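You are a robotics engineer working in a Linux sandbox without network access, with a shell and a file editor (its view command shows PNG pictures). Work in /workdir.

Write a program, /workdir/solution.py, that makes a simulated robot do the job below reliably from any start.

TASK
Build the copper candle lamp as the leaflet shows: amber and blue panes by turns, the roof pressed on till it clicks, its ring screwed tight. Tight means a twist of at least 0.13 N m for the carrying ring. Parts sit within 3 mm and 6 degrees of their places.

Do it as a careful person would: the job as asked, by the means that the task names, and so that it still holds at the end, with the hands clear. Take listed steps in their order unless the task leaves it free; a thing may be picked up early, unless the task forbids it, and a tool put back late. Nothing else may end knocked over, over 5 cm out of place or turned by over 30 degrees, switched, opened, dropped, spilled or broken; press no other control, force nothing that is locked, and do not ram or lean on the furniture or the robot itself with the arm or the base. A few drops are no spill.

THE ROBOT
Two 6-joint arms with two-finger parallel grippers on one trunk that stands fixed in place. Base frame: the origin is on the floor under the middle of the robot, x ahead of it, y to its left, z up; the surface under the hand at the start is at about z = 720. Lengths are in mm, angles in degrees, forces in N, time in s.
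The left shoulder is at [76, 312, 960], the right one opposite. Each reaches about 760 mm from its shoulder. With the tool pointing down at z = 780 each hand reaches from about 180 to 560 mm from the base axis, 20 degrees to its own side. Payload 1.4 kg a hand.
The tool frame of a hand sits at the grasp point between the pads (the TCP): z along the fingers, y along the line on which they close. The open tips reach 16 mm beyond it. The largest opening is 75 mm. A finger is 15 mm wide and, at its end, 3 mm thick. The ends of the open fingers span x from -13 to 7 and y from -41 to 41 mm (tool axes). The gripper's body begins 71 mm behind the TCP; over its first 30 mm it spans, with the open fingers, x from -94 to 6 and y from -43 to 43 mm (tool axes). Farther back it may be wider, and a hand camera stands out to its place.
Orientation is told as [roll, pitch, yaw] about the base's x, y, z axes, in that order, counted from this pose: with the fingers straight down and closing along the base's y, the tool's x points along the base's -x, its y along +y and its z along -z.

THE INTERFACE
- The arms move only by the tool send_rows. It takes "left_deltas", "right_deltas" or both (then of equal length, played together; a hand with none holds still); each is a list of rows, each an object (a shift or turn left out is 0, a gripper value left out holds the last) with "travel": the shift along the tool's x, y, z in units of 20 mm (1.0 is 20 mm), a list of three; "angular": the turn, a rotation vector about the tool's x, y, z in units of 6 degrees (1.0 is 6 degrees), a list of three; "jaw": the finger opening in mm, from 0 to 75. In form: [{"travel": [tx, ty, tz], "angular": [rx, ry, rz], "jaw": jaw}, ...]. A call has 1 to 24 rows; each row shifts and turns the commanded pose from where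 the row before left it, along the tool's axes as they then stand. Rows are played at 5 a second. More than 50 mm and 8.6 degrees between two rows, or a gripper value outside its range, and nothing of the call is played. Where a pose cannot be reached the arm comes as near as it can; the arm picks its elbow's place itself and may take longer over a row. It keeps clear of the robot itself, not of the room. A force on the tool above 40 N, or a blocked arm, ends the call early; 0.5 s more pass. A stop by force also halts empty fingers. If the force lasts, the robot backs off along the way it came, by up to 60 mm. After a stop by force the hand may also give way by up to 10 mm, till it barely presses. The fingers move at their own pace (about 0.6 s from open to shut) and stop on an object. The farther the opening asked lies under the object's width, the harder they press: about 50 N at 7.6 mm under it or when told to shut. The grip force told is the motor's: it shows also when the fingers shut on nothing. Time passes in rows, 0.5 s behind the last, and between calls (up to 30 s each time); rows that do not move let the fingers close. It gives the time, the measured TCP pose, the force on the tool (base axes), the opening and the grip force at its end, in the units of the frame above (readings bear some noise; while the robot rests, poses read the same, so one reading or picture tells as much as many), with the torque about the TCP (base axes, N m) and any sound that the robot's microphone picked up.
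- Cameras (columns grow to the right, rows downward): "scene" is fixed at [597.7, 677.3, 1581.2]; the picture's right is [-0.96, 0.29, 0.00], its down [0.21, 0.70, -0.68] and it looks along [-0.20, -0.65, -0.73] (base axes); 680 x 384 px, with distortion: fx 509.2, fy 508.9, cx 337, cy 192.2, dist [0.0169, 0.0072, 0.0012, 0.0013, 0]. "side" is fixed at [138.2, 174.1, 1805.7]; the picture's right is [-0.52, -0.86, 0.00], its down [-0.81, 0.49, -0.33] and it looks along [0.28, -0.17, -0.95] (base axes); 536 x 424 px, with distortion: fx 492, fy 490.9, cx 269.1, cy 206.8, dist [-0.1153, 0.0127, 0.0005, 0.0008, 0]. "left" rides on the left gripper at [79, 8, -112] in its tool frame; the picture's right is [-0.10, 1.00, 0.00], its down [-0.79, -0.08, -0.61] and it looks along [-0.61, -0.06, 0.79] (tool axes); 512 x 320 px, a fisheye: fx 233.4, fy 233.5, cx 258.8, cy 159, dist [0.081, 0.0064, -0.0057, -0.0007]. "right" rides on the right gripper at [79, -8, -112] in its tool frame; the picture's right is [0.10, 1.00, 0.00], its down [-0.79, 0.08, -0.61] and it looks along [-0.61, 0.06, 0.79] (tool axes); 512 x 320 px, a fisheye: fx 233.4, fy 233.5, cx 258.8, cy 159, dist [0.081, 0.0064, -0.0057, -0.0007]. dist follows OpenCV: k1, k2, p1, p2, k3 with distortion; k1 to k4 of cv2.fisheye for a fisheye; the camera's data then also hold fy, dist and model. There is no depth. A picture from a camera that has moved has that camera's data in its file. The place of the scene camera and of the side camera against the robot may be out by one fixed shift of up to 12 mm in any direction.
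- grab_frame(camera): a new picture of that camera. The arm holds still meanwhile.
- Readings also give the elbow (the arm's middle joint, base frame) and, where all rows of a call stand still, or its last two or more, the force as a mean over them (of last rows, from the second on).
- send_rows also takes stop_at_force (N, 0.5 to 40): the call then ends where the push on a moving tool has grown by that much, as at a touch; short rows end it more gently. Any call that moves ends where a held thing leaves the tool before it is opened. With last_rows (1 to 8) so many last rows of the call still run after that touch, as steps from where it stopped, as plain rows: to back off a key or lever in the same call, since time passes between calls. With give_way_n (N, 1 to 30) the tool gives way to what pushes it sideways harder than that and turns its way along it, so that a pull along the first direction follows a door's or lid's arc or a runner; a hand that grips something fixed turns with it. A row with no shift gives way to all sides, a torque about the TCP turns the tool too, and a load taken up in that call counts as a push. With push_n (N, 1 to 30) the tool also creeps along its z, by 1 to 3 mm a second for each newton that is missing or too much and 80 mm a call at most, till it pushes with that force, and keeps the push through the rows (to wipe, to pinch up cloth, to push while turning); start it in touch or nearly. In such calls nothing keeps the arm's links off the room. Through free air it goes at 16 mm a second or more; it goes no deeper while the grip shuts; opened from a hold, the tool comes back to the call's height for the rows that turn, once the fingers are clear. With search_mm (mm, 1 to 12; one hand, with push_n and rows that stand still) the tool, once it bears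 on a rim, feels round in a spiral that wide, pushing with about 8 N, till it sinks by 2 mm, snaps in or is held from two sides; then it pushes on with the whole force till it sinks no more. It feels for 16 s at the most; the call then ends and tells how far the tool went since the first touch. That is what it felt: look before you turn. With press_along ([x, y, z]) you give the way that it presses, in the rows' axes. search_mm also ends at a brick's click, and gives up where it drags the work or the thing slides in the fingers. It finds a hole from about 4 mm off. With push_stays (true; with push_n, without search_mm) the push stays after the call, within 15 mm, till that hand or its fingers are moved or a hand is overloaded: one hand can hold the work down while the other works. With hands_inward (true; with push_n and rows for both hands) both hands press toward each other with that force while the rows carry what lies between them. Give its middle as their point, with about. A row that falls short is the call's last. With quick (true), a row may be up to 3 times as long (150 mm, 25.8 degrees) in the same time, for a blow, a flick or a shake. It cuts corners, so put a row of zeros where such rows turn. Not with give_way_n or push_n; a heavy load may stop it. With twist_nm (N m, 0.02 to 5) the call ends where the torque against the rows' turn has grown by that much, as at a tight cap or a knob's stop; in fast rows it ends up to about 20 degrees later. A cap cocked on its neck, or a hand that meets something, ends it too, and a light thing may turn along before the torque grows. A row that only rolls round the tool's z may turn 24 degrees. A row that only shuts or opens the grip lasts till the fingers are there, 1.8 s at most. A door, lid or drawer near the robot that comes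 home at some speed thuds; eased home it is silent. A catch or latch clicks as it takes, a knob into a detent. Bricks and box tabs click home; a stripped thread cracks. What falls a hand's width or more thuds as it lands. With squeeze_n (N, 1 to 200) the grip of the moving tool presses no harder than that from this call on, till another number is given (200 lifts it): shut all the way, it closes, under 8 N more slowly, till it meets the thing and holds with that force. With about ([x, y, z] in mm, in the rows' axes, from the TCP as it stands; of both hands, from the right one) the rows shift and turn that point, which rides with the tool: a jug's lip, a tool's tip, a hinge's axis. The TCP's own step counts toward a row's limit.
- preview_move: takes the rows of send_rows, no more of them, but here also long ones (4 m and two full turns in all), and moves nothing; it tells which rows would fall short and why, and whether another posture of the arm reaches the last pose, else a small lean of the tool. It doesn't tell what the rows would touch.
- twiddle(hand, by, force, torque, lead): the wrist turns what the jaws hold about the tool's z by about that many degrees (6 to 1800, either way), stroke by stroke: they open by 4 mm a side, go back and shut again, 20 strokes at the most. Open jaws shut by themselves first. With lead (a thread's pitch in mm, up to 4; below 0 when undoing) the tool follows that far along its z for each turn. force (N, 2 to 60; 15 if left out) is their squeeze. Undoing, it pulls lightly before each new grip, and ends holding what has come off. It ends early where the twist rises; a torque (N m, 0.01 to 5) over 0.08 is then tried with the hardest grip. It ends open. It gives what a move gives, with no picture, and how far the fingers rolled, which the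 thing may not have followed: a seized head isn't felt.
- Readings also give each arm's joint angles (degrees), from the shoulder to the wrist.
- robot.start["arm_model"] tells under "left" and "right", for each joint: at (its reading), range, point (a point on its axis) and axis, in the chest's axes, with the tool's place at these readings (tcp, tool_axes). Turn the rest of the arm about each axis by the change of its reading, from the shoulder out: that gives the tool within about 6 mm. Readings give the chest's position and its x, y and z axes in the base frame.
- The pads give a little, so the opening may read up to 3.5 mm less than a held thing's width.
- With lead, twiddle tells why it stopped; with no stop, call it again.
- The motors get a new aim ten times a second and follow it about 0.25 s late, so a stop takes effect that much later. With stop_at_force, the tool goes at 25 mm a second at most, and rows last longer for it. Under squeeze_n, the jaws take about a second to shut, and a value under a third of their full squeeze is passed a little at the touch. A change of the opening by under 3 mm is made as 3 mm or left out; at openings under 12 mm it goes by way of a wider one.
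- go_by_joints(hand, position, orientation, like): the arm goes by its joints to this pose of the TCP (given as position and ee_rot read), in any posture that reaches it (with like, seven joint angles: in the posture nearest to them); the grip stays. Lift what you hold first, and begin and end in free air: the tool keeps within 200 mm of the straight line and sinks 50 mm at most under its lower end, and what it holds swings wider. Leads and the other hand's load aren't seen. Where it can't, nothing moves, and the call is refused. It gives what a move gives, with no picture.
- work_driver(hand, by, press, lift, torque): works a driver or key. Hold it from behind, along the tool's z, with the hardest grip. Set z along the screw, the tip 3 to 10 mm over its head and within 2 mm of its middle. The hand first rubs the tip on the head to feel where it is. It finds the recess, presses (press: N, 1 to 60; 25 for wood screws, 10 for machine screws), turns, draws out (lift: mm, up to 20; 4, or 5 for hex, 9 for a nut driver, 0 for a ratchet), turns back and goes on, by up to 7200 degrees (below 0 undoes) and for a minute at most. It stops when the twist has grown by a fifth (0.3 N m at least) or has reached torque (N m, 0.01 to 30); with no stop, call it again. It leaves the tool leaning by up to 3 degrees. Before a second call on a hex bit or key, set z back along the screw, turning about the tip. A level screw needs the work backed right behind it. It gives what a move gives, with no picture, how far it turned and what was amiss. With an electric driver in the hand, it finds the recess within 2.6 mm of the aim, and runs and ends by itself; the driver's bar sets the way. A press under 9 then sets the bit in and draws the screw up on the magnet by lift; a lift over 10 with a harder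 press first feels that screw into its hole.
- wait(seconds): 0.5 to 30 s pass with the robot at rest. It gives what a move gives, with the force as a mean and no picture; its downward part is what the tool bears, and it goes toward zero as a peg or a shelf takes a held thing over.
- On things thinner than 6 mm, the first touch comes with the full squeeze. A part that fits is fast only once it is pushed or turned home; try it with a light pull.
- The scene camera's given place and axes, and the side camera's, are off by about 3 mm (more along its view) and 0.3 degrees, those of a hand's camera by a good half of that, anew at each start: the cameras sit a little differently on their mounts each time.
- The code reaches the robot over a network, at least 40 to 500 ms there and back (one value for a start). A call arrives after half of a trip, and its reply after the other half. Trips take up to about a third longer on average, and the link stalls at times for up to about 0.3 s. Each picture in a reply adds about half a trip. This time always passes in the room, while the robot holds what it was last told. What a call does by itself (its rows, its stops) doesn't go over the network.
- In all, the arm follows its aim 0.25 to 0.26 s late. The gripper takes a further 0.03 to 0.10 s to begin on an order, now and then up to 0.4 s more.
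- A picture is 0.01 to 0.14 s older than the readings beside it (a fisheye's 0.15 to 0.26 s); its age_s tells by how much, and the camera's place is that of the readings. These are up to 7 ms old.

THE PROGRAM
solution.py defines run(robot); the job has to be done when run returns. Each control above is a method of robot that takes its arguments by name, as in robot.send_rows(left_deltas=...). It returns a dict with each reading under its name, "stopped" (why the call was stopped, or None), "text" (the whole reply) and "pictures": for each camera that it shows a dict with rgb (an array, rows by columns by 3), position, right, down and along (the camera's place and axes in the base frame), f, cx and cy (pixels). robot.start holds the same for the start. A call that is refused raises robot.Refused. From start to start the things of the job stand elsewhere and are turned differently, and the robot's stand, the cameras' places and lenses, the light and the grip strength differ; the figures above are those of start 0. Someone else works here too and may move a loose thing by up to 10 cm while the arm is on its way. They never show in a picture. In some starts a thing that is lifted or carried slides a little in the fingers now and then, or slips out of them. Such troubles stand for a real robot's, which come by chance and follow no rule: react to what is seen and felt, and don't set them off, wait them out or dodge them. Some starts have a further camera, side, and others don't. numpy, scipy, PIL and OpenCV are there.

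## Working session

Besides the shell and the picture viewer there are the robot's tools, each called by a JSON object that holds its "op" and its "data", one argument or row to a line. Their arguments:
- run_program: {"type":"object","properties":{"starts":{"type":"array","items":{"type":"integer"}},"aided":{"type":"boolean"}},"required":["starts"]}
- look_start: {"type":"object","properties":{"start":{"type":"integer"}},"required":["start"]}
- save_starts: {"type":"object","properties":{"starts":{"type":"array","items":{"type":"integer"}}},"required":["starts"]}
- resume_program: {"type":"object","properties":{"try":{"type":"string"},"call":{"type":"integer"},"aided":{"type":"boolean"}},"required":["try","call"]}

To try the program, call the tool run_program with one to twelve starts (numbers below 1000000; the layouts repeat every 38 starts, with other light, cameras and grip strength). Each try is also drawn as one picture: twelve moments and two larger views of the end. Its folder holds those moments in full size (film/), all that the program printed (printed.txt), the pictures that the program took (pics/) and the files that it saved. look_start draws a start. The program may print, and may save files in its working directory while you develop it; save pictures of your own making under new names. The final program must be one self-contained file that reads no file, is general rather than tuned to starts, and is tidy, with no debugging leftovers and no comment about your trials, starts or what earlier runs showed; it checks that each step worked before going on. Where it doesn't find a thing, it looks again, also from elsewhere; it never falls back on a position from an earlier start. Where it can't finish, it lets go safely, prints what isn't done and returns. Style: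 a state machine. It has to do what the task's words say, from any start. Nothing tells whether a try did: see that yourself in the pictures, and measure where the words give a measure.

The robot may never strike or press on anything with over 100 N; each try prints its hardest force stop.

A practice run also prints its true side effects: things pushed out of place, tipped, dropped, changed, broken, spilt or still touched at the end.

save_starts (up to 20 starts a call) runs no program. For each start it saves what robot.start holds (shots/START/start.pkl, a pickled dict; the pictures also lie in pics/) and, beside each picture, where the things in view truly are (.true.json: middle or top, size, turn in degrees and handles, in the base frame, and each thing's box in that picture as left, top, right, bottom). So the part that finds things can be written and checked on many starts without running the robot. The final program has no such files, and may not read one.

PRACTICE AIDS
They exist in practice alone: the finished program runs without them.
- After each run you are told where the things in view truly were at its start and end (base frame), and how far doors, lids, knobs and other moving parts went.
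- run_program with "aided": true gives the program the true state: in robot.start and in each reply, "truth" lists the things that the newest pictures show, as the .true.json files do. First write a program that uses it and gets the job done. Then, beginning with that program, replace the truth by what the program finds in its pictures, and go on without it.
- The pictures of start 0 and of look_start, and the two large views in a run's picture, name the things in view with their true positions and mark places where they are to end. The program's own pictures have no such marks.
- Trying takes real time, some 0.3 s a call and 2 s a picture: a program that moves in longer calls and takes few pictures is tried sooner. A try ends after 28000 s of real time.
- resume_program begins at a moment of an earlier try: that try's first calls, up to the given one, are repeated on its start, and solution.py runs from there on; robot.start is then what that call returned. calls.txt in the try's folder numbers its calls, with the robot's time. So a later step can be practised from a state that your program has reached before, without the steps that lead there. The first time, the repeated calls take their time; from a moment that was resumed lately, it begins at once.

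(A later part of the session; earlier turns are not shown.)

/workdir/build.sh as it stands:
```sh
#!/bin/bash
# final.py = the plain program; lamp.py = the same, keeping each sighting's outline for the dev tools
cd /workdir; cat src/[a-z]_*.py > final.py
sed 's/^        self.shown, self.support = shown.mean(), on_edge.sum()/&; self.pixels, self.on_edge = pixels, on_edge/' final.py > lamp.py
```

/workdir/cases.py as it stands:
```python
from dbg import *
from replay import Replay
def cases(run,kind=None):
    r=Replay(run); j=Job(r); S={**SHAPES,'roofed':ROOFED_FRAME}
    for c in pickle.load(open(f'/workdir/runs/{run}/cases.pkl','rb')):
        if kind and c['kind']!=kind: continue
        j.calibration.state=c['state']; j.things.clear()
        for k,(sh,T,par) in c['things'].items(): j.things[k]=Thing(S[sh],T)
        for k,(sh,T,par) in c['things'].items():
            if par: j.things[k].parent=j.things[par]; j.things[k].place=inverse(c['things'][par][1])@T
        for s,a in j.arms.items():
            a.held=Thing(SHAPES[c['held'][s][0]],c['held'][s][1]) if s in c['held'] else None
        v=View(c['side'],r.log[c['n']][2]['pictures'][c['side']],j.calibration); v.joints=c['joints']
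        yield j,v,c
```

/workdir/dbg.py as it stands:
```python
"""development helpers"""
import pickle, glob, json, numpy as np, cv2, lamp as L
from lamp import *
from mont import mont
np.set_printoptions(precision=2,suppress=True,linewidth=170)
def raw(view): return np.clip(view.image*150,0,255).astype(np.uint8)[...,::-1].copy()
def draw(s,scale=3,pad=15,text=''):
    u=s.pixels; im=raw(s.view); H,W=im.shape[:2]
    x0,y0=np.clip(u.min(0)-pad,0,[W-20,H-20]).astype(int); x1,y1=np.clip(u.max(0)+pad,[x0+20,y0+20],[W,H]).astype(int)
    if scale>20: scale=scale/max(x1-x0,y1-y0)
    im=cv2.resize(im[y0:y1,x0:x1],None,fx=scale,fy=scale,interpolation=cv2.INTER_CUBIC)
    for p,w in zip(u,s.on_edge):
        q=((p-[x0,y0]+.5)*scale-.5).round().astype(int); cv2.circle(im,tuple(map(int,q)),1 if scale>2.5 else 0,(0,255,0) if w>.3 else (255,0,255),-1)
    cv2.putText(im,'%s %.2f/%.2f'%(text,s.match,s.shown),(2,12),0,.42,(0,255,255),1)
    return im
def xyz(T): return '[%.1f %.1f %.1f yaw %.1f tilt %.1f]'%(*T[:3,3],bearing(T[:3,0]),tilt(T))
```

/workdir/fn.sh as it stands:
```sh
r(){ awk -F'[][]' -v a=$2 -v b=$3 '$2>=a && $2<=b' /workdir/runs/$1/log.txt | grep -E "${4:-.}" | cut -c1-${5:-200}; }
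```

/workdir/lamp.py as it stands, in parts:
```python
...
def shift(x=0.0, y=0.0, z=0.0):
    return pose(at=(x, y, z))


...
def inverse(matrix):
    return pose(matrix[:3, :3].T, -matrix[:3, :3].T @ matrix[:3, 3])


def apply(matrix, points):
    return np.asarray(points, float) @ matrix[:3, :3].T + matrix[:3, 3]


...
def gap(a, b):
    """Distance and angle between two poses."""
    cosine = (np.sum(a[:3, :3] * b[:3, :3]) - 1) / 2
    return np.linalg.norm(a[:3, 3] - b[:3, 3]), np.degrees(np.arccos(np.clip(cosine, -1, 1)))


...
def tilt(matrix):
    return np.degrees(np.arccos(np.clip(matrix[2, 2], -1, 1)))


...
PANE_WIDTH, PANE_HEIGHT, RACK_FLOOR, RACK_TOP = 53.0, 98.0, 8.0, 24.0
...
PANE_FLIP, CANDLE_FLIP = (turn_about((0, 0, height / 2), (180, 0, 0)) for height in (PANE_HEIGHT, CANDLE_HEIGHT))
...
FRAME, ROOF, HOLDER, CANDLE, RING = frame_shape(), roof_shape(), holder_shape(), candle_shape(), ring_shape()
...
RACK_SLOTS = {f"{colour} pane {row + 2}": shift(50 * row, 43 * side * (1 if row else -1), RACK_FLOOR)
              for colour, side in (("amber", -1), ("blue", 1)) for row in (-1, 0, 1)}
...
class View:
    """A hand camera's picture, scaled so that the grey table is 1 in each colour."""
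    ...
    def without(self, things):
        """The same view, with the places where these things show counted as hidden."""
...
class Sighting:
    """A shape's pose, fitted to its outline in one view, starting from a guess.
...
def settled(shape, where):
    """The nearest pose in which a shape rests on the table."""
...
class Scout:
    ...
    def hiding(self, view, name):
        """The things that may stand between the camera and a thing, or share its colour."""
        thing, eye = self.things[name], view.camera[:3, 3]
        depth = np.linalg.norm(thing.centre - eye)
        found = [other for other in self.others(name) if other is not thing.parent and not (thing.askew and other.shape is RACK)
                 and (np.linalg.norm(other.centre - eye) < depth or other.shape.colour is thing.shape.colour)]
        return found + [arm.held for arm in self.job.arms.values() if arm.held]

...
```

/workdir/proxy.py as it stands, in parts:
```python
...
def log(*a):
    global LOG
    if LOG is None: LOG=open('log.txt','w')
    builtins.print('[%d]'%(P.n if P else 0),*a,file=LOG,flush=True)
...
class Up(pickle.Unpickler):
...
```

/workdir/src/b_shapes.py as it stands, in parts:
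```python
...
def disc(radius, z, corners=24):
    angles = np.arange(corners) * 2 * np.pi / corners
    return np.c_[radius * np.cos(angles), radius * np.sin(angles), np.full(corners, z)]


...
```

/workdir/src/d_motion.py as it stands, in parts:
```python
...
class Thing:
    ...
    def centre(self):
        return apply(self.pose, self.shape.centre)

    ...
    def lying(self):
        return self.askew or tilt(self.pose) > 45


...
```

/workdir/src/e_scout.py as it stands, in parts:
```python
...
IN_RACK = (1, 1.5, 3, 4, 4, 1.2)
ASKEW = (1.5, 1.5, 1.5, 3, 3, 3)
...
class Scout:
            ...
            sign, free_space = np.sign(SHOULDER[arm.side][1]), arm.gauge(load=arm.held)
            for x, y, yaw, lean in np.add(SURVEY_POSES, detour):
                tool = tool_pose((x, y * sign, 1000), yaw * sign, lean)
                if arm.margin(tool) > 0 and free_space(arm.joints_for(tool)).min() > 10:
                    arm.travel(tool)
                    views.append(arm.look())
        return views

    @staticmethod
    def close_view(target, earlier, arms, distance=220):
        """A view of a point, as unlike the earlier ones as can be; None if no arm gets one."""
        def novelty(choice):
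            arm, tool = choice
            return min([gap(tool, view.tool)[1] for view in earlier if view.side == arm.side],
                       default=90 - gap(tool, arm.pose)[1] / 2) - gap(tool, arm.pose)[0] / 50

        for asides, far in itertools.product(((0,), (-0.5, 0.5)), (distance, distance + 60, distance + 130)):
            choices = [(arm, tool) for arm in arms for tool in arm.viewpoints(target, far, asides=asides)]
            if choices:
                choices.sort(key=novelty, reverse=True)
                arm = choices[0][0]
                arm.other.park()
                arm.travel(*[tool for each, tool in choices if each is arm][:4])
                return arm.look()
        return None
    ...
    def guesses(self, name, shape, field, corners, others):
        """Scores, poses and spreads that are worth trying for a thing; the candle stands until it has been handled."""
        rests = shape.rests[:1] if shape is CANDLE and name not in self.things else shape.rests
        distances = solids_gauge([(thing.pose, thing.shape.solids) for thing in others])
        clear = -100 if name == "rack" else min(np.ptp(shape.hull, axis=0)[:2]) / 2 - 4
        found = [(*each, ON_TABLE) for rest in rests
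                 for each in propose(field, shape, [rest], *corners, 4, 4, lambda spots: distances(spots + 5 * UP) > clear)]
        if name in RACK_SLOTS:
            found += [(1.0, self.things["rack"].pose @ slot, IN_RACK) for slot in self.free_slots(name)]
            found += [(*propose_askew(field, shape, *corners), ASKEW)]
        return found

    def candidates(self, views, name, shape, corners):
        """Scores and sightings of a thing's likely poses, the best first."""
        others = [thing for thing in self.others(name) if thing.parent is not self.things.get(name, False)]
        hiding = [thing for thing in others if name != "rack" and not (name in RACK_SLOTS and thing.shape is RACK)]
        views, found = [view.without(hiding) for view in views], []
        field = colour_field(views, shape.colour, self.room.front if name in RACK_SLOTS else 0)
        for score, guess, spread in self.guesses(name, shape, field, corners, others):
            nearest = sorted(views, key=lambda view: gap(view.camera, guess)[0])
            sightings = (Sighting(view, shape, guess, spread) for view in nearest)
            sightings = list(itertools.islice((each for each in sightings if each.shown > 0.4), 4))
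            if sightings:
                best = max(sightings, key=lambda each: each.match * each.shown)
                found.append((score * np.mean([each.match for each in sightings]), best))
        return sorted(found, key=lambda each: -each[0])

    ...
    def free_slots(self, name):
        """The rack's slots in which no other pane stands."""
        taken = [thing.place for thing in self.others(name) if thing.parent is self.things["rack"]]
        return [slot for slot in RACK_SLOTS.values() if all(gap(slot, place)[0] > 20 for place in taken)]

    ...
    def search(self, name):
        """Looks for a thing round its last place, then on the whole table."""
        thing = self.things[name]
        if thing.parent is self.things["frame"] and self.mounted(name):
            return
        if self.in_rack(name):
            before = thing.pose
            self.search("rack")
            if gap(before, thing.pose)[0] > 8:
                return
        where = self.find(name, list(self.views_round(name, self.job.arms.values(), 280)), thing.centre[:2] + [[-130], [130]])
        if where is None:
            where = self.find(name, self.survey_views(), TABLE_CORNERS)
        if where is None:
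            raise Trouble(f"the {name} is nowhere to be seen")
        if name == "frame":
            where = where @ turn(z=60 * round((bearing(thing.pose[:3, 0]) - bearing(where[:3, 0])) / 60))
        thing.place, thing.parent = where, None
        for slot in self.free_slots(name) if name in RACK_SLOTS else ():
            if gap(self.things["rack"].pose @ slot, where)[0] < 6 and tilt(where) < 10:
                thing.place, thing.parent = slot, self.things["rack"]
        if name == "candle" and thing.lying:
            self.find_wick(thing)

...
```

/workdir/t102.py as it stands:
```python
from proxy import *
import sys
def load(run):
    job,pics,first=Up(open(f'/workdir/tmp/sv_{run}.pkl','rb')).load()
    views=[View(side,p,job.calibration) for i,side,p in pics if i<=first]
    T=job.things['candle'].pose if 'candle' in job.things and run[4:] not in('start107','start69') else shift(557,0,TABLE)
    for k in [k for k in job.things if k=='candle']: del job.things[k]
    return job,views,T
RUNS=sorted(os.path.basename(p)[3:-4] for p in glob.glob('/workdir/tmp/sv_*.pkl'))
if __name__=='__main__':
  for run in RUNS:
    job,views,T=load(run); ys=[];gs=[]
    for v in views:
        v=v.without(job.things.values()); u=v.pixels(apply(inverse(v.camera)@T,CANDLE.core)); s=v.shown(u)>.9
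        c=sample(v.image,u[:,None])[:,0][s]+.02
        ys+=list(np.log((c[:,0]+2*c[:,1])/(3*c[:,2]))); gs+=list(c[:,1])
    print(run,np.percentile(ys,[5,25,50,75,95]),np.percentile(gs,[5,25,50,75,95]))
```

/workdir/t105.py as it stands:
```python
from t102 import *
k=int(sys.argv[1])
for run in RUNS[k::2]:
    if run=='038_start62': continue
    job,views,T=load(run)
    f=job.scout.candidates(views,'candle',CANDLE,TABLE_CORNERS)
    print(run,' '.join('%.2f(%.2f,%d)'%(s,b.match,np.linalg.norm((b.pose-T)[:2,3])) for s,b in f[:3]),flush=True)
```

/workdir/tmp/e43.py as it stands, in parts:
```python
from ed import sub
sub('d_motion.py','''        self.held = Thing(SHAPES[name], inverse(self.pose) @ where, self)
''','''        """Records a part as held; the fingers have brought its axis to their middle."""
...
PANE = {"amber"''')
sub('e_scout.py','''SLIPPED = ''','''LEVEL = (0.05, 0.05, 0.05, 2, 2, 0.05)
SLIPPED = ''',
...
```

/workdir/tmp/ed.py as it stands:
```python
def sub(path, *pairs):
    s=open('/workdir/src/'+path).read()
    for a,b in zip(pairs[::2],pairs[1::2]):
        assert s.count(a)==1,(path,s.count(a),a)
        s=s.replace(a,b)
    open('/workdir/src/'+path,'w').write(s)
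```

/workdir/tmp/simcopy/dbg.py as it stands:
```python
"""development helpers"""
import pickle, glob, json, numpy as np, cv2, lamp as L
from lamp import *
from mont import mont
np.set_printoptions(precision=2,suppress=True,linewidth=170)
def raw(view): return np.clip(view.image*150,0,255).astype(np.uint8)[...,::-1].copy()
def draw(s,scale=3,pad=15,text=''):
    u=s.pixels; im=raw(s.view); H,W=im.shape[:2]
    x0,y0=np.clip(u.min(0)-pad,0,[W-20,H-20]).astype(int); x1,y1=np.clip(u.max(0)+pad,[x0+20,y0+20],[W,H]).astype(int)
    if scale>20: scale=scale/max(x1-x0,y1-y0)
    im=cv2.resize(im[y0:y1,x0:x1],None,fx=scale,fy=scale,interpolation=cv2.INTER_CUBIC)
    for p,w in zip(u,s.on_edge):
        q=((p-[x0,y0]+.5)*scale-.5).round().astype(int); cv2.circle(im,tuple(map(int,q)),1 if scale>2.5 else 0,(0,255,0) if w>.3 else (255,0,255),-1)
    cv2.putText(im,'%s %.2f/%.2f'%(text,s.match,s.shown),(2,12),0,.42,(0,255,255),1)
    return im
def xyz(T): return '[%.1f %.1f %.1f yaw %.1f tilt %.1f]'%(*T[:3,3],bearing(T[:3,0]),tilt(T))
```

View /workdir/tmp/m.png

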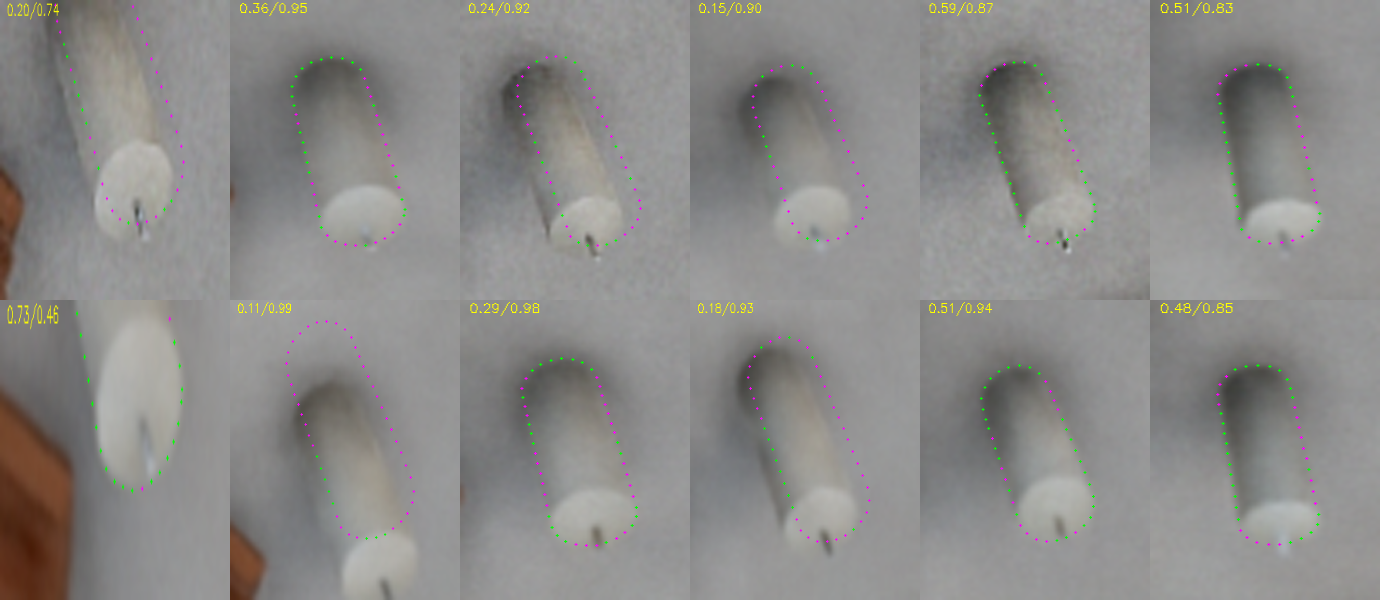

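```bash
cd /workdir; cat > t107.py <<'E'
from cases import *
import sys
runs=sorted(os.path.basename(os.path.dirname(p)) for p in glob.glob('/workdir/runs/04[46]_*/cases.pkl')) if (os:=__import__('os')) else 0
for run in runs[int(sys.argv[1])::2]:
    for j,v,c in cases(run,'sight'):
        nm=c['name']
        if nm not in ('candle','ring','holder'): continue
        th=j.things[nm]; v=v.without(j.scout.hiding(v,nm)); g=settled(th.shape,th.pose)
        a=Sighting(v,th.shape,g,ON_TABLE,(9,6,4,3,2,2))
        if a.match>0.62: continue
        b=max((Sighting(v,th.shape,shift(x,y)@g,ON_TABLE,(5,4,3,2,2)) for x,y in [(0,0),*disc(4,0,6)[:,:2]]),key=lambda s:s.support)
        print(run,c['n'],nm,'%.2f/%.2f'%(a.match,a.shown),(a.pose-g)[:3,3].round(1),'-> %.2f/%.2f'%(b.match,b.shown),(b.pose-g)[:3,3].round(1),flush=True)
E
(python3 -W ignore t107.py 0 > tmp/a0.txt & python3 -W ignore t107.py 1 > tmp/a1.txt; wait); sort -k3,3 -k4,4 tmp/a0.txt tmp/a1.txt | cut -c5-
```

```text
start111 83 candle 0.41/0.98 [2.  3.5 0.1] -> 0.41/0.98 [2.1 3.5 0. ]
start78 97 candle 0.42/1.00 [-3.3 -4.   0.1] -> 0.43/1.00 [-3.3 -4.  -0. ]
start106 172 candle 0.43/0.82 [-0.   3.   0.7] -> 0.50/0.84 [0.5 3.4 1.7]
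start110 110 candle 0.44/1.00 [4.9 0.7 0.2] -> 0.44/1.00 [4.9 0.7 0.3]
start110 96 candle 0.45/1.00 [ 5.5 -3.4  0.1] -> 0.45/1.00 [ 5.9 -3.7 -0.2]
start89 81 candle 0.47/1.00 [-4.4  2.1  0.9] -> 0.50/1.00 [-4.   2.4  0.6]
start76 76 candle 0.51/0.99 [3.5 2.1 1.2] -> 0.54/0.99 [2.8 1.2 1.3]
start79 85 candle 0.52/0.84 [-0.3  0.8  0.2] -> 0.64/0.85 [-0.7 -0.4  1.1]
start103 113 candle 0.52/1.00 [ 1.  -3.4  0.6] -> 0.52/1.00 [ 1.  -3.4  0.6]
start106 170 candle 0.53/0.97 [-0.8 -0.3  3.2] -> 0.53/0.97 [-0.6  0.   3. ]
start104 78 candle 0.53/1.00 [-0.1 -2.2 -0.2] -> 0.57/1.00 [-0.3 -2.1 -0.1]
start82 72 candle 0.54/0.92 [-1.1 -0.8  0.3] -> 0.54/0.92 [-1.1 -0.9  0.4]
start81 76 candle 0.55/0.96 [-1.5  1.3  1.1] -> 0.57/0.96 [-1.6  1.4  1.1]
start77 80 candle 0.55/0.99 [-1.   4.3  0.2] -> 0.56/0.99 [-1.   4.3  0.3]
start79 111 candle 0.55/0.99 [-0.7  0.9  0.7] -> 0.54/0.99 [-0.8  0.6  0.9]
start87 71 candle 0.55/0.99 [-0.4  0.6  0.4] -> 0.58/0.99 [-0.4  0.5  0.5]
start79 91 candle 0.56/0.70 [-0.5 -0.6  0.5] -> 0.59/0.71 [-0.4  0.2 -0. ]
start81 74 candle 0.56/0.98 [ 1.3 -1.3  2.2] -> 0.54/0.98 [ 1.3 -1.2  2.2]
start87 69 candle 0.56/0.98 [0.  1.  2.3] -> 0.58/0.98 [0.3 1.2 2.2]
start86 76 candle 0.56/1.00 [-0.3  1.9  0.5] -> 0.60/1.00 [-0.6  1.9  1. ]
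start80 89 candle 0.57/0.80 [-0.6  0.7  0.6] -> 0.59/0.80 [-0.6  0.6  0.6]
start102 70 candle 0.57/0.91 [0.1 6.9 0.1] -> 0.59/0.91 [0.1 6.9 0.1]
start108 77 candle 0.57/0.94 [-1.1 -0.7  0.4] -> 0.60/0.94 [-0.8 -0.5  0.2]
start108 75 candle 0.59/0.93 [-0.4  3.1 -0.8] -> 0.59/0.92 [-0.5  2.3 -0.3]
start106 174 candle 0.60/0.89 [-0.4  1.3  2.3] -> 0.61/0.89 [-0.4  1.2  2.4]
start78 111 candle 0.60/1.00 [-0.5 -2.1  0.4] -> 0.59/1.00 [-0.5 -1.9  0.4]
start89 83 candle 0.60/1.00 [-0.1 -1.3  0.5] -> 0.61/1.00 [-0.5 -1.   0.8]
start108 79 candle 0.61/0.82 [-0.1  0.5  0.5] -> 0.69/0.83 [-0.6  0.1  1.2]
start106 168 candle 0.61/0.98 [0.7 4.3 3. ] -> 0.62/0.98 [0.6 4.1 3.1]
start76 142 candle 0.61/1.00 [-0.7 -0.4  0.9] -> 0.62/1.00 [-0.8 -0.4  1. ]
start110 123 candle 0.61/1.00 [2.7 2.7 1.8] -> 0.64/1.00 [2.7 2.8 2. ]
start110 125 candle 0.61/1.00 [-0.  -2.1  0.2] -> 0.62/1.00 [-0.  -2.   0.3]
start105 48 holder 0.01/1.00 [-0.1 -0.6 -0. ] -> 0.02/1.00 [-3.9  0.2  0. ]
start88 346 ring 0.24/0.26 [-3.6  1.  -0.1] -> 0.25/0.27 [-3.6  1.  -0.2]
start88 344 ring 0.33/0.29 [-1.6  1.9 -0.6] -> 0.32/0.27 [-1.6  1.9 -0.5]
start82 370 ring 0.46/0.51 [-1.   0.2 -0.2] -> 0.59/0.53 [-0.2  0.6 -1.8]
start88 340 ring 0.55/0.45 [ 3.4 -1.6 -0.2] -> 0.59/0.43 [ 3.4 -1.5 -0.3]
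start88 342 ring 0.58/0.40 [-0.1  1.3 -1. ] -> 0.61/0.40 [-0.1  1.3 -1.2]
start88 360 ring 0.60/0.46 [-0.6  0.7 -2. ] -> 0.70/0.47 [-0.1  0.5 -1.6]
```

```bash
cd /workdir; cd tmp; python3 - <<'E'
from ed import sub
sub('e_scout.py','''            nearest = sorted(views, key=lambda view: gap(view.camera, guess)[0])
            sightings = (Sighting(view, shape, guess, spread) for view in nearest)
            sightings = list(itertools.islice((each for each in sightings if each.shown > 0.4), 4))
            if sightings:
                best = max(sightings, key=lambda each: each.match * each.shown)
                found.append((score * np.mean([each.match for each in sightings]), best))
''','''            if shape is CANDLE:
                guess = next((each.pose for each in self.sightings(views, shape, guess, spread, 7)), guess)
            if sightings := self.sightings(views, shape, guess, spread, 4):
                found.append((score * np.mean([each.match for each in sightings]), sightings[0]))
''','''    def candidates(self, views, name, shape, corners):
        """Scores and sightings of a thing's likely poses, the best first."""
''','''    @staticmethod
    def sightings(views, shape, guess, spread, count):
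        """Fits of a shape in the nearest views that show it, the best first."""
        fits = (Sighting(view, shape, guess, spread) for view in sorted(views, key=lambda view: gap(view.camera, guess)[0]))
        return sorted(itertools.islice((fit for fit in fits if fit.shown > 0.4), count), key=lambda fit: -fit.match * fit.shown)

    def candidates(self, views, name, shape, corners):
        """Scores and sightings of a thing's likely poses, the best first; the candle's faint outline needs a close guess."""
''')
E
cd ..; ./build.sh; (python3 -W ignore t105.py 0 > tmp/a0.txt & python3 -W ignore t105.py 1 > tmp/a1.txt; wait); grep -hv cand tmp/a0.txt tmp/a1.txt | sort
```

```text
038_start60 0.38(0.67,4) 0.02(0.12,322)
038_start61 0.37(0.44,3) 0.12(0.46,461) 0.10(0.47,444)
038_start63 0.45(0.79,3) 0.07(0.24,13) 0.04(0.56,496)
038_start64 0.43(0.76,1) 0.07(0.30,350) 0.07(0.45,327)
038_start65 0.43(0.74,1) 0.12(0.72,0) 0.09(0.65,11)
040_start66 0.37(0.79,1) 0.05(0.48,346) 0.05(0.43,307)
040_start67 0.31(0.73,0) 0.18(0.74,0) 0.04(0.21,241)
040_start68 0.41(0.84,1) 0.06(0.57,7) 0.04(0.42,312)
040_start69 0.20(0.72,0) 0.12(0.41,407) 0.10(0.39,402)
040_start70 0.38(0.67,0) 0.02(0.21,344) 0.02(0.25,317)
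040_start71 0.47(0.76,0) 0.20(0.81,1) 0.04(0.35,289)
040_start72 0.48(0.82,1) 0.02(0.37,422) 0.02(0.24,309)
040_start73 0.41(0.73,1) 0.13(0.39,262) 0.09(0.32,260)
040_start74 0.43(0.66,0) 0.24(0.66,0) 0.12(0.66,0)
040_start75 0.43(0.71,1) 0.06(0.64,10) 0.03(0.47,429)
040_start91 0.33(0.58,1) 0.07(0.50,13) 0.05(0.41,376)
040_start93 0.34(0.62,6) 0.13(0.49,9) 0.00(0.00,43)
044_start76 0.43(0.75,1) 0.11(0.34,317) 0.07(0.33,315)
044_start77 0.40(0.74,0) 0.11(0.79,1) 0.02(0.10,285)
044_start78 0.40(0.73,1) 0.13(0.73,1) 0.05(0.46,19)
044_start79 0.48(0.75,0) 0.12(0.76,0) 0.04(0.24,241)
044_start80 0.49(0.78,1) 0.17(0.46,357) 0.10(0.48,362)
044_start81 0.39(0.69,1) 0.13(0.37,285) 0.07(0.34,299)
044_start82 0.37(0.68,3) 0.26(0.65,0) 0.07(0.42,16)
044_start83 0.44(0.84,1) 0.03(0.40,182) 0.03(0.37,147)
044_start84 0.44(0.76,1) 0.05(0.26,327) 0.03(0.24,296)
044_start85 0.49(0.81,2) 0.16(0.82,3) 0.05(0.26,421)
044_start86 0.46(0.70,1) 0.06(0.40,339) 0.06(0.29,347)
044_start87 0.35(0.80,0) 0.09(0.38,501) 0.09(0.32,494)
046_start102 0.47(0.79,0) 0.24(0.77,0) 0.08(0.58,333)
046_start103 0.40(0.71,1) 0.15(0.72,1) 0.11(0.64,10)
046_start104 0.35(0.72,0) 0.04(0.31,80) 0.03(0.27,63)
046_start105 0.38(0.78,0) 0.20(0.76,0) 0.08(0.49,13)
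046_start106 0.43(0.81,1) 0.04(0.40,318) 0.03(0.22,286)
046_start107 0.15(0.39,1) 0.10(0.36,411) 0.10(0.29,407)
046_start108 0.43(0.73,0) 0.10(0.75,0) 0.02(0.25,318)
046_start109 0.44(0.71,2) 0.08(0.47,14) 0.04(0.33,288)
046_start110 0.45(0.64,3) 0.03(0.34,197) 0.02(0.14,336)
046_start111 0.40(0.73,1) 0.12(0.38,259) 0.09(0.35,232)
046_start88 0.53(0.87,1) 0.24(0.87,1) 0.14(0.87,1)
046_start89 0.37(0.69,0) 0.02(0.10,204) 0.01(0.02,208)
```

```bash
cd /workdir; . ./fn.sh; r 046_start106 195 360 'STATE|Setback|cand |see amber|see held' 190 | head -70; ls runs/046_start106/*.pkl
```

```text
[195] STATE choose ['amber pane 1'] candle right 0.76 meet=False spot=None t=304
[195] STATE slide_frame ['amber pane 1'] frame right 0.40 meet=False spot=[390.0 48.0 720.0 yaw -7.4 tilt 0.0] t=304
[207] STATE choose ['amber pane 1'] frame right 0.40 meet=False spot=[390.0 48.0 720.0 yaw -7.4 tilt 0.0] t=324
[207] STATE pick ['amber pane 1'] amber pane 2 left 0.39 meet=False spot=None t=324
[211]   see amber pane 2 0.92/0.71 [488.1 185.8 728.5 yaw -176.8 tilt 1.2] 
[213]   see amber pane 2 0.90/0.69 [487.7 184.7 728.5 yaw -176.5 tilt 1.0] 
[215]   see amber pane 2 0.91/0.64 [488.5 184.2 728.0 yaw -176.7 tilt 0.7] 
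[217] Setback: the amber pane 2 has slipped out of the fingers
[217] STATE recover ['amber pane 1'] amber pane 2 left 0.39 meet=False spot=None t=345
[228] cand amber pane 2 3 [(0.64, 0.76, 485, 175, 0), (0.5, 0.83, 492, 185, 178), (0.0, 0.02, 503, 266, 89)]
[228] STATE choose ['amber pane 1'] amber pane 2 left 0.39 meet=False spot=None t=365
[228] STATE pick ['amber pane 1'] amber pane 1 left 0.00 meet=False spot=None t=365
[231]   see amber pane 1 0.91/0.58 [531.2 274.5 728.7 yaw -177.2 tilt 1.8] 
[233]   see amber pane 1 0.89/0.57 [531.3 274.1 728.8 yaw -177.3 tilt 1.4] 
[235]   see amber pane 1 0.88/0.53 [531.9 274.5 728.8 yaw -176.8 tilt 1.0] 
[237] Setback: the amber pane 1 has slipped out of the fingers
[237] STATE recover ['amber pane 1'] amber pane 1 left 0.00 meet=False spot=None t=402
[248] cand amber pane 1 3 [(0.56, 0.71, 533, 273, 2), (0.44, 0.84, 540, 270, 174), (0.02, 0.38, 558, 249, 89)]
[248] STATE choose ['amber pane 1'] amber pane 1 left 0.00 meet=False spot=None t=422
[248] STATE pick ['amber pane 1'] amber pane 3 left 0.00 meet=False spot=None t=422
[251]   see amber pane 3 0.59/0.82 [432.0 268.2 729.0 yaw -177.1 tilt 1.5] 
[253]   see amber pane 3 0.61/0.83 [432.3 268.2 728.8 yaw -176.6 tilt 1.6] 
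[255]   see amber pane 3 0.60/0.82 [432.7 268.3 728.8 yaw -176.9 tilt 1.4] 
[257]   see amber pane 3 0.59/0.83 [433.3 267.9 728.5 yaw -176.6 tilt 1.1] 
[260]   see held amber pane 3 0.88/0.85 ('grip', array([ 7.8, -0.6, 44.9]), 'tilt 1.0') 
[260] STATE put_in ['amber pane 1'] amber pane 3 left 0.00 meet=False spot=None t=462
[262]   see held amber pane 3 0.91/0.85 ('grip', array([ 9.1, -0.8, 45. ]), 'tilt 0.8') 
[264]   see held amber pane 3 0.85/0.85 ('grip', array([ 9.1, -0.8, 44.9]), 'tilt 0.7') 
[266]   see held amber pane 3 0.91/0.86 ('grip', array([ 9. , -0.7, 44.9]), 'tilt 0.1') 
[268]   see held amber pane 3 0.83/0.85 ('grip', array([ 9. , -0.8, 44.9]), 'tilt 0.4') 
[270]   see held amber pane 3 0.78/0.85 ('grip', array([ 9.1, -0.8, 45. ]), 'tilt 0.4') 
[275] STATE choose ['amber pane 1'] amber pane 3 left 0.00 meet=False spot=None t=485
[275] STATE pick ['amber pane 1'] amber pane 1 left 0.00 meet=False spot=None t=485
[278]   see amber pane 1 0.90/0.62 [535.1 274.0 729.4 yaw -177.2 tilt 2.5] 
[280]   see amber pane 1 0.89/0.63 [533.3 274.4 729.6 yaw -176.6 tilt 3.7] 
[282]   see amber pane 1 0.90/0.63 [533.7 274.7 729.1 yaw -176.5 tilt 3.7] 
[285]   see held amber pane 1 0.96/0.87 ('grip', array([13.7, -0.6, 43.9]), 'tilt 4.8') 
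[285] STATE put_in ['amber pane 1'] amber pane 1 left 0.00 meet=False spot=None t=501
[287]   see held amber pane 1 0.88/0.86 ('grip', array([13.8, -0.6, 43.9]), 'tilt 0.4') 
[289]   see held amber pane 1 0.91/0.85 ('grip', array([13.8, -0.5, 43.9]), 'tilt 0.5') 
[291]   see held amber pane 1 0.93/0.86 ('grip', array([13.8, -0.5, 43.9]), 'tilt 0.3') 
[293]   see held amber pane 1 0.91/0.86 ('grip', array([13.8, -0.5, 43.9]), 'tilt 0.2') 
[295]   see held amber pane 1 0.89/0.86 ('grip', array([13.8, -0.5, 43.9]), 'tilt 0.2') 
[297]   see held amber pane 1 0.88/0.86 ('grip', array([13.8, -0.7, 43.9]), 'tilt 0.3') 
[299]   see held amber pane 1 0.87/0.86 ('grip', array([13.8, -0.6, 43.9]), 'tilt 0.5') 
[301]   see held amber pane 1 0.95/0.86 ('grip', array([16.3, -0.6, 43. ]), 'tilt 3.2') 
[303]   see held amber pane 1 0.95/0.86 ('grip', array([16.2, -0.6, 43. ]), 'tilt 3.6') 
[305]   see held amber pane 1 0.95/0.86 ('grip', array([16.2, -0.6, 43. ]), 'tilt 0.3') 
[307]   see held amber pane 1 0.93/0.86 ('grip', array([16.2, -0.5, 43. ]), 'tilt 0.2') 
[309]   see held amber pane 1 0.96/0.86 ('grip', array([16.3, -0.5, 43. ]), 'tilt 0.7') 
[311]   see held amber pane 1 0.95/0.86 ('grip', array([16.3, -0.6, 43. ]), 'tilt 0.2') 
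[313]   see held amber pane 1 0.95/0.87 ('grip', array([16.2, -0.6, 43. ]), 'tilt 0.3') 
[315]   see held amber pane 1 0.95/0.86 ('grip', array([16.2, -0.5, 43. ]), 'tilt 0.3') 
[317]   see held amber pane 1 0.94/0.86 ('grip', array([16.2, -0.5, 43. ]), 'tilt 0.3') 
[319]   see held amber pane 1 0.95/0.86 ('grip', array([16.3, -0.5, 43. ]), 'tilt 0.2') 
[321]   see held amber pane 1 0.91/0.86 ('grip', array([16.3, -0.5, 43. ]), 'tilt 0.2') 
[323]   see held amber pane 1 0.86/0.86 ('grip', array([16.3, -0.6, 43. ]), 'tilt 0.2') 
[328] STATE choose ['amber pane 2'] amber pane 1 left 0.00 meet=False spot=None t=555
[328] Setback: no hand can put the amber pane 2 in
[328] STATE recover ['amber pane 2'] none t=555
[332] STATE choose ['amber pane 2'] none t=562
[332] Setback: no hand can put the amber pane 2 in
[332] STATE recover ['amber pane 2'] none t=562
[336] STATE choose ['amber pane 2'] none t=568
[336] Setback: no hand can put the amber pane 2 in
[336] STATE recover ['amber pane 2'] none t=568
[340] STATE choose ['amber pane 2'] none t=574
[340] Setback: no hand can put the amber pane 2 in
[340] STATE recover ['amber pane 2'] none t=574
[344] STATE choose ['amber pane 2'] none t=580
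runs/046_start106/cases.pkl
runs/046_start106/log.pkl
runs/046_start106/snap_choose164.pkl
runs/046_start106/snap_choose195.pkl
runs/046_start106/snap_choose207.pkl
runs/046_start106/snap_choose228.pkl
runs/046_start106/snap_choose248.pkl
runs/046_start106/snap_choose275.pkl
runs/046_start106/snap_choose328.pkl
runs/046_start106/snap_choose332.pkl
runs/046_start106/snap_choose336.pkl
runs/046_start106/snap_choose340.pkl
runs/046_start106/snap_choose344.pkl
runs/046_start106/snap_choose348.pkl
runs/046_start106/snap_choose351.pkl
runs/046_start106/snap_choose43.pkl
runs/046_start106/snap_choose57.pkl
runs/046_start106/snap_choose83.pkl
runs/046_start106/snap_put_in177.pkl
runs/046_start106/snap_put_in260.pkl
runs/046_start106/snap_put_in285.pkl
runs/046_start106/snap_put_in71.pkl
runs/046_start106/snap_put_in95.pkl
runs/046_start106/snap_recover149.pkl
runs/046_start106/snap_recover217.pkl
runs/046_start106/snap_recover237.pkl
runs/046_start106/snap_recover328.pkl
runs/046_start106/snap_recover332.pkl
runs/046_start106/snap_recover336.pkl
runs/046_start106/snap_recover340.pkl
runs/046_start106/snap_recover344.pkl
runs/046_start106/snap_recover348.pkl
runs/046_start106/tiles.pkl
```

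```bash
cd /workdir; cat > t108.py <<'E'
from proxy import *
for s in ('choose207','choose228','choose328'):
    job,n,extra=Up(open(f'runs/046_start106/snap_{s}.pkl','rb')).load(); job.scout.room=job.room
    r=job.things['rack'].pose
    t=job.things['amber pane 2']; T=inverse(r)@t.pose; print(s,xyz(T),T[:3,2],t.parent is not None, xyz(RACK_SLOTS['amber pane 2']))
lg=pickle.load(open('runs/046_start106/log.pkl','rb'))
ims=[o['pictures'][k['camera']]['rgb'][...,::-1] for i,(nm,k,o) in enumerate(lg) if nm=='grab_frame' and 217<i<=228]
print(len(ims)); cv2.imwrite('tmp/m.png',np.hstack([cv2.resize(im[20:240,130:400],None,fx=2,fy=2) for im in ims[-3:]]))
E
python3 -W ignore t108.py; ls runs/046_start106; grep -i -E "amber" runs/046_start106/printed.txt | head
```

```text
choose207 [0.0 43.0 8.0 yaw -0.0 tilt 0.0] [ 0. -0.  1.] True [0.0 43.0 8.0 yaw 0.0 tilt 0.0]
choose228 [0.3 49.2 8.4 yaw -0.4 tilt 1.1] [0.01 0.01 1.  ] False [0.0 43.0 8.0 yaw 0.0 tilt 0.0]
choose328 [0.3 49.2 8.4 yaw -0.4 tilt 1.1] [0.01 0.01 1.  ] False [0.0 43.0 8.0 yaw 0.0 tilt 0.0]
3
calls.txt
cases.pkl
film
film.png
log.pkl
log.txt
pics
printed.txt
snap_choose164.pkl
snap_choose195.pkl
snap_choose207.pkl
snap_choose228.pkl
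snap_choose248.pkl
snap_choose275.pkl
snap_choose328.pkl
snap_choose332.pkl
snap_choose336.pkl
snap_choose340.pkl
snap_choose344.pkl
snap_choose348.pkl
snap_choose351.pkl
snap_choose43.pkl
snap_choose57.pkl
snap_choose83.pkl
snap_put_in177.pkl
snap_put_in260.pkl
snap_put_in285.pkl
snap_put_in71.pkl
snap_put_in95.pkl
snap_recover149.pkl
snap_recover217.pkl
snap_recover237.pkl
snap_recover328.pkl
snap_recover332.pkl
snap_recover336.pkl
snap_recover340.pkl
snap_recover344.pkl
snap_recover348.pkl
solution.py
tiles.pkl
```

View /workdir/tmp/m.png

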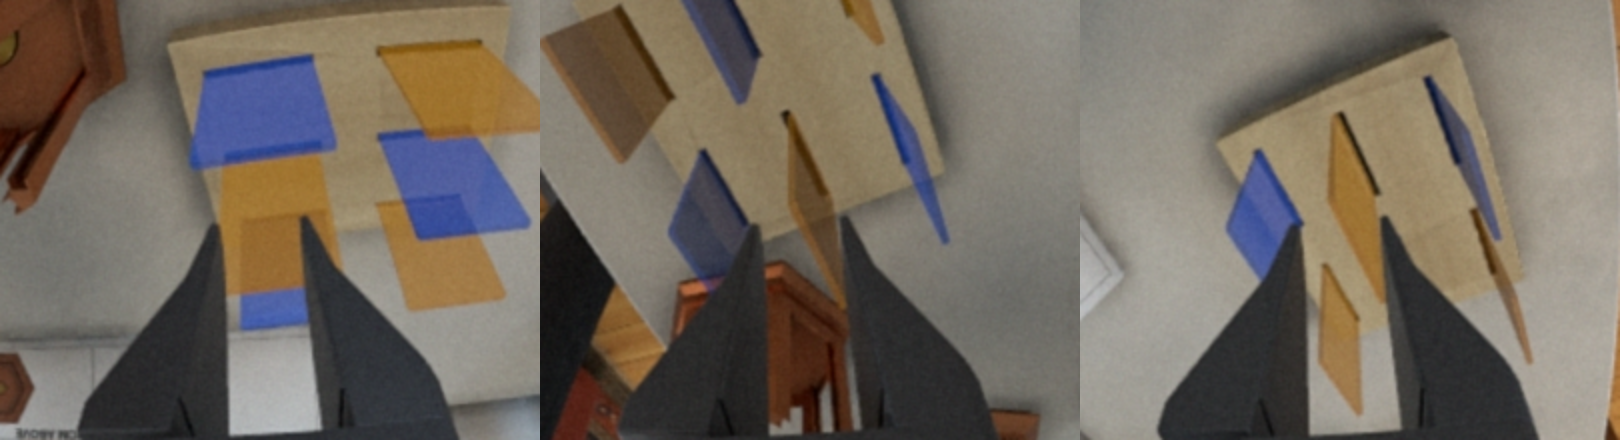

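```bash
cd /workdir; grep -n "askew\|\.lying" src/*.py; cd tmp; python3 - <<'E'
from ed import sub
sub('e_scout.py','''            found += [(1.0, self.things["rack"].pose @ slot, IN_RACK) for slot in self.free_slots(name)]
''','''            found += [(score, self.things["rack"].pose @ shift(z=raised) @ slot, spread) for slot in self.free_slots(name)
                      for score, raised, spread in ((1.0, 0, IN_RACK), (0.9, RACK_TOP - RACK_FLOOR, ASKEW))]
''','''        thing.place, thing.parent = where, None
''','''        if name in RACK_SLOTS and tilt(where) > 90:
            where = where @ PANE_FLIP
        thing.place, thing.parent = where, None
''')
sub('d_motion.py','return self.askew or tilt(self.pose) > 45','return tilt(self.pose) > 20')
E
cd ..; ./build.sh; cat > t109.py <<'E'
from proxy import *
import sys
out=[]
for f in sorted(glob.glob('runs/0[34]*/log.txt')):
    d=os.path.dirname(f)
    if d<'runs/035': continue
    for m in re.finditer(r'\[(\d+)\] cand ((?:amber|blue) pane \d) 3 (.*)',open(f).read()):
        out.append((d,int(m[1]),m[2],m[3]))
for d,n,name,old in out[int(sys.argv[1])::2]:
    snaps=[(int(re.findall(r'(\d+)\.pkl',p)[0]),p) for p in glob.glob(d+'/snap_recover*.pkl')]
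    snaps=[s for s in snaps if s[0]<=n]
    if not snaps or os.path.exists(d+'/first.txt'): continue
    try: job,_,extra=Up(open(max(snaps)[1],'rb')).load()
    except Exception as e: print(d,'skip'); continue
    job.scout.room=job.room
    if name not in job.things: continue
    lg=pickle.load(open(d+'/log.pkl','rb'))
    views=[View(k['camera'],o['pictures'][k['camera']],job.calibration) for i,(nm,k,o) in enumerate(lg[:n+1]) if nm=='grab_frame'][-3:]
    th=job.things[name]
    f=job.scout.candidates(views,name,th.shape,th.centre[:2]+[[-130],[130]]); r=inverse(job.things['rack'].pose)
    builtins.print(d[5:],n,name,' '.join('%.2f(%.2f %s t%d)'%(s,b.match,apply(r@b.pose,th.shape.centre).round(),tilt(b.pose)) for s,b in f[:3]),flush=True)
E
(python3 -W ignore t109.py 0 > tmp/a0.txt & python3 -W ignore t109.py 1 > tmp/a1.txt; wait); grep -hv "\] cand" tmp/a0.txt tmp/a1.txt | sort
```

```text
src/c_vision.py:214:def propose_askew(field, shape, low, high):
src/d_motion.py:66:    def askew(self):
src/d_motion.py:72:        return self.askew or tilt(self.pose) > 45
src/e_scout.py:103:            found += [(*propose_askew(field, shape, *corners), ASKEW)]
src/e_scout.py:200:        if name == "candle" and thing.lying:
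src/e_scout.py:240:        found = [other for other in self.others(name) if other is not thing.parent and not (thing.askew and other.shape is RACK)
src/e_scout.py:250:        spread = IN_RACK if thing.parent else ASKEW if thing.askew else ON_TABLE
src/f_plan.py:79:    return (LYING if thing.lying else HANDLING)[thing.shape]
src/f_plan.py:150:        if not self.things[name].lying:
src/g_work.py:50:        if thing.askew:
src/g_work.py:53:        self.check_place(arm, name, again=thing.askew)
035_start41 259 amber pane 2 0.31(0.46 [-72. 363.   1.] t90) 0.31(0.48 [-68. 360.   7.] t91) 0.14(0.52 [-64. 355.   0.] t89)
035_start41 314 amber pane 2 0.51(0.76 [-67. 366.   8.] t90) 0.35(0.63 [-74. 369.   2.] t89) 0.14(0.40 [-69. 347.   1.] t90)
035_start41 365 amber pane 2 0.39(0.59 [-68. 363.   3.] t90) 0.33(0.60 [-69. 364.   2.] t90) 0.11(0.29 [-65. 346.   1.] t90)
035_start41 423 amber pane 2 0.35(0.49 [-70. 364.   4.] t92) 0.31(0.60 [-71. 363.   2.] t90) 0.11(0.28 [-67. 344.   0.] t90)
035_start41 479 amber pane 2 0.69(0.83 [-71. 360.   3.] t91) 0.60(0.82 [-71. 360.   3.] t90) 0.21(0.49 [-66. 343.   1.] t90)
035_start41 493 amber pane 2 0.47(0.66 [-70. 365.   8.] t90) 0.25(0.47 [-71. 370.   1.] t89) 0.11(0.30 [-67. 352.   0.] t90)
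035_start55 259 amber pane 3 0.56(0.53 [108.  51.   3.] t88) 0.52(0.57 [108.  50.   2.] t89) 0.20(0.32 [113.  70.   1.] t89)
035_start55 316 amber pane 3 0.56(0.55 [109.  51.   4.] t89) 0.53(0.56 [108.  51.   2.] t89) 0.20(0.41 [113.  67.   1.] t90)
035_start55 371 amber pane 3 0.50(0.59 [110.  50.   3.] t91) 0.47(0.59 [109.  50.   3.] t89) 0.16(0.34 [113.  68.   1.] t89)
035_start55 430 amber pane 3 0.54(0.66 [111.  49.   2.] t91) 0.48(0.66 [111.  49.   2.] t89) 0.20(0.39 [115.  65.   1.] t89)
035_start55 486 amber pane 3 0.56(0.56 [108.  51.   3.] t89) 0.52(0.58 [108.  50.   2.] t89) 0.18(0.32 [113.  70.   1.] t89)
035_start55 541 amber pane 3 0.50(0.58 [109.  50.   3.] t87) 0.47(0.59 [109.  50.   3.] t89) 0.16(0.35 [113.  67.   1.] t89)
038_start64 221 amber pane 1 0.29(0.29 [-4. 43. 57.] t1) 0.26(0.29 [-0. 43. 73.] t0) 0.22(0.78 [-121.  -45.   18.] t78)
038_start64 241 amber pane 1 0.73(0.93 [-101.  -46.   18.] t108) 0.18(0.18 [-5. 44. 57.] t0) 0.17(0.40 [-97. -42.   4.] t90)
038_start64 254 amber pane 1 0.80(0.90 [-99. -43.  14.] t107) 0.23(0.58 [-93. -43.   2.] t89) 0.16(0.37 [-116.  -45.    2.] t89)
038_start64 267 amber pane 1 0.77(0.90 [-99. -43.  15.] t107) 0.22(0.59 [-93. -43.   2.] t89) 0.14(0.39 [-117.  -45.    2.] t89)
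038_start64 280 amber pane 1 0.77(0.92 [-99. -43.  14.] t72) 0.19(0.56 [-93. -44.   2.] t89) 0.15(0.37 [-115.  -45.    2.] t89)
038_start64 293 amber pane 1 0.80(0.90 [-98. -44.  15.] t72) 0.23(0.56 [-93. -43.   3.] t90) 0.16(0.38 [-115.  -46.    2.] t89)
040_start69 255 amber pane 2 0.84(0.83 [-1. 40. 57.] t3) 0.62(0.84 [-0. 37. 71.] t1) 0.35(0.78 [ 2. 44. 73.] t6)
040_start73 300 blue pane 2 0.61(0.89 [ -3. -47.  61.] t172) 0.58(0.79 [ -5. -50.  69.] t5) 0.53(0.72 [ -3. -45.  57.] t2)
040_start93 333 amber pane 3 0.68(0.87 [ 48. -48.  72.] t0) 0.51(0.81 [ 49. -43.  57.] t0) 0.51(0.82 [ 48. -50.  77.] t177)
044_start82 270 blue pane 3 0.78(0.87 [50. 45. 57.] t2) 0.68(0.81 [51. 41. 71.] t2) 0.25(0.66 [49. 40. 59.] t7)
046_start105 218 amber pane 1 0.82(0.91 [-96. -47.  29.] t93) 0.34(0.43 [-50. -41.  57.] t0) 0.25(0.29 [-49. -43.  73.] t0)
046_start106 228 amber pane 2 0.76(0.84 [-6. 41. 75.] t0) 0.63(0.75 [ 1. 51. 57.] t0) 0.39(0.78 [-4. 41. 89.] t176)
046_start106 248 amber pane 1 0.54(0.72 [-54. -45.  57.] t2) 0.54(0.77 [-56. -43.  72.] t3) 0.44(0.81 [-56. -44.  71.] t5)
```

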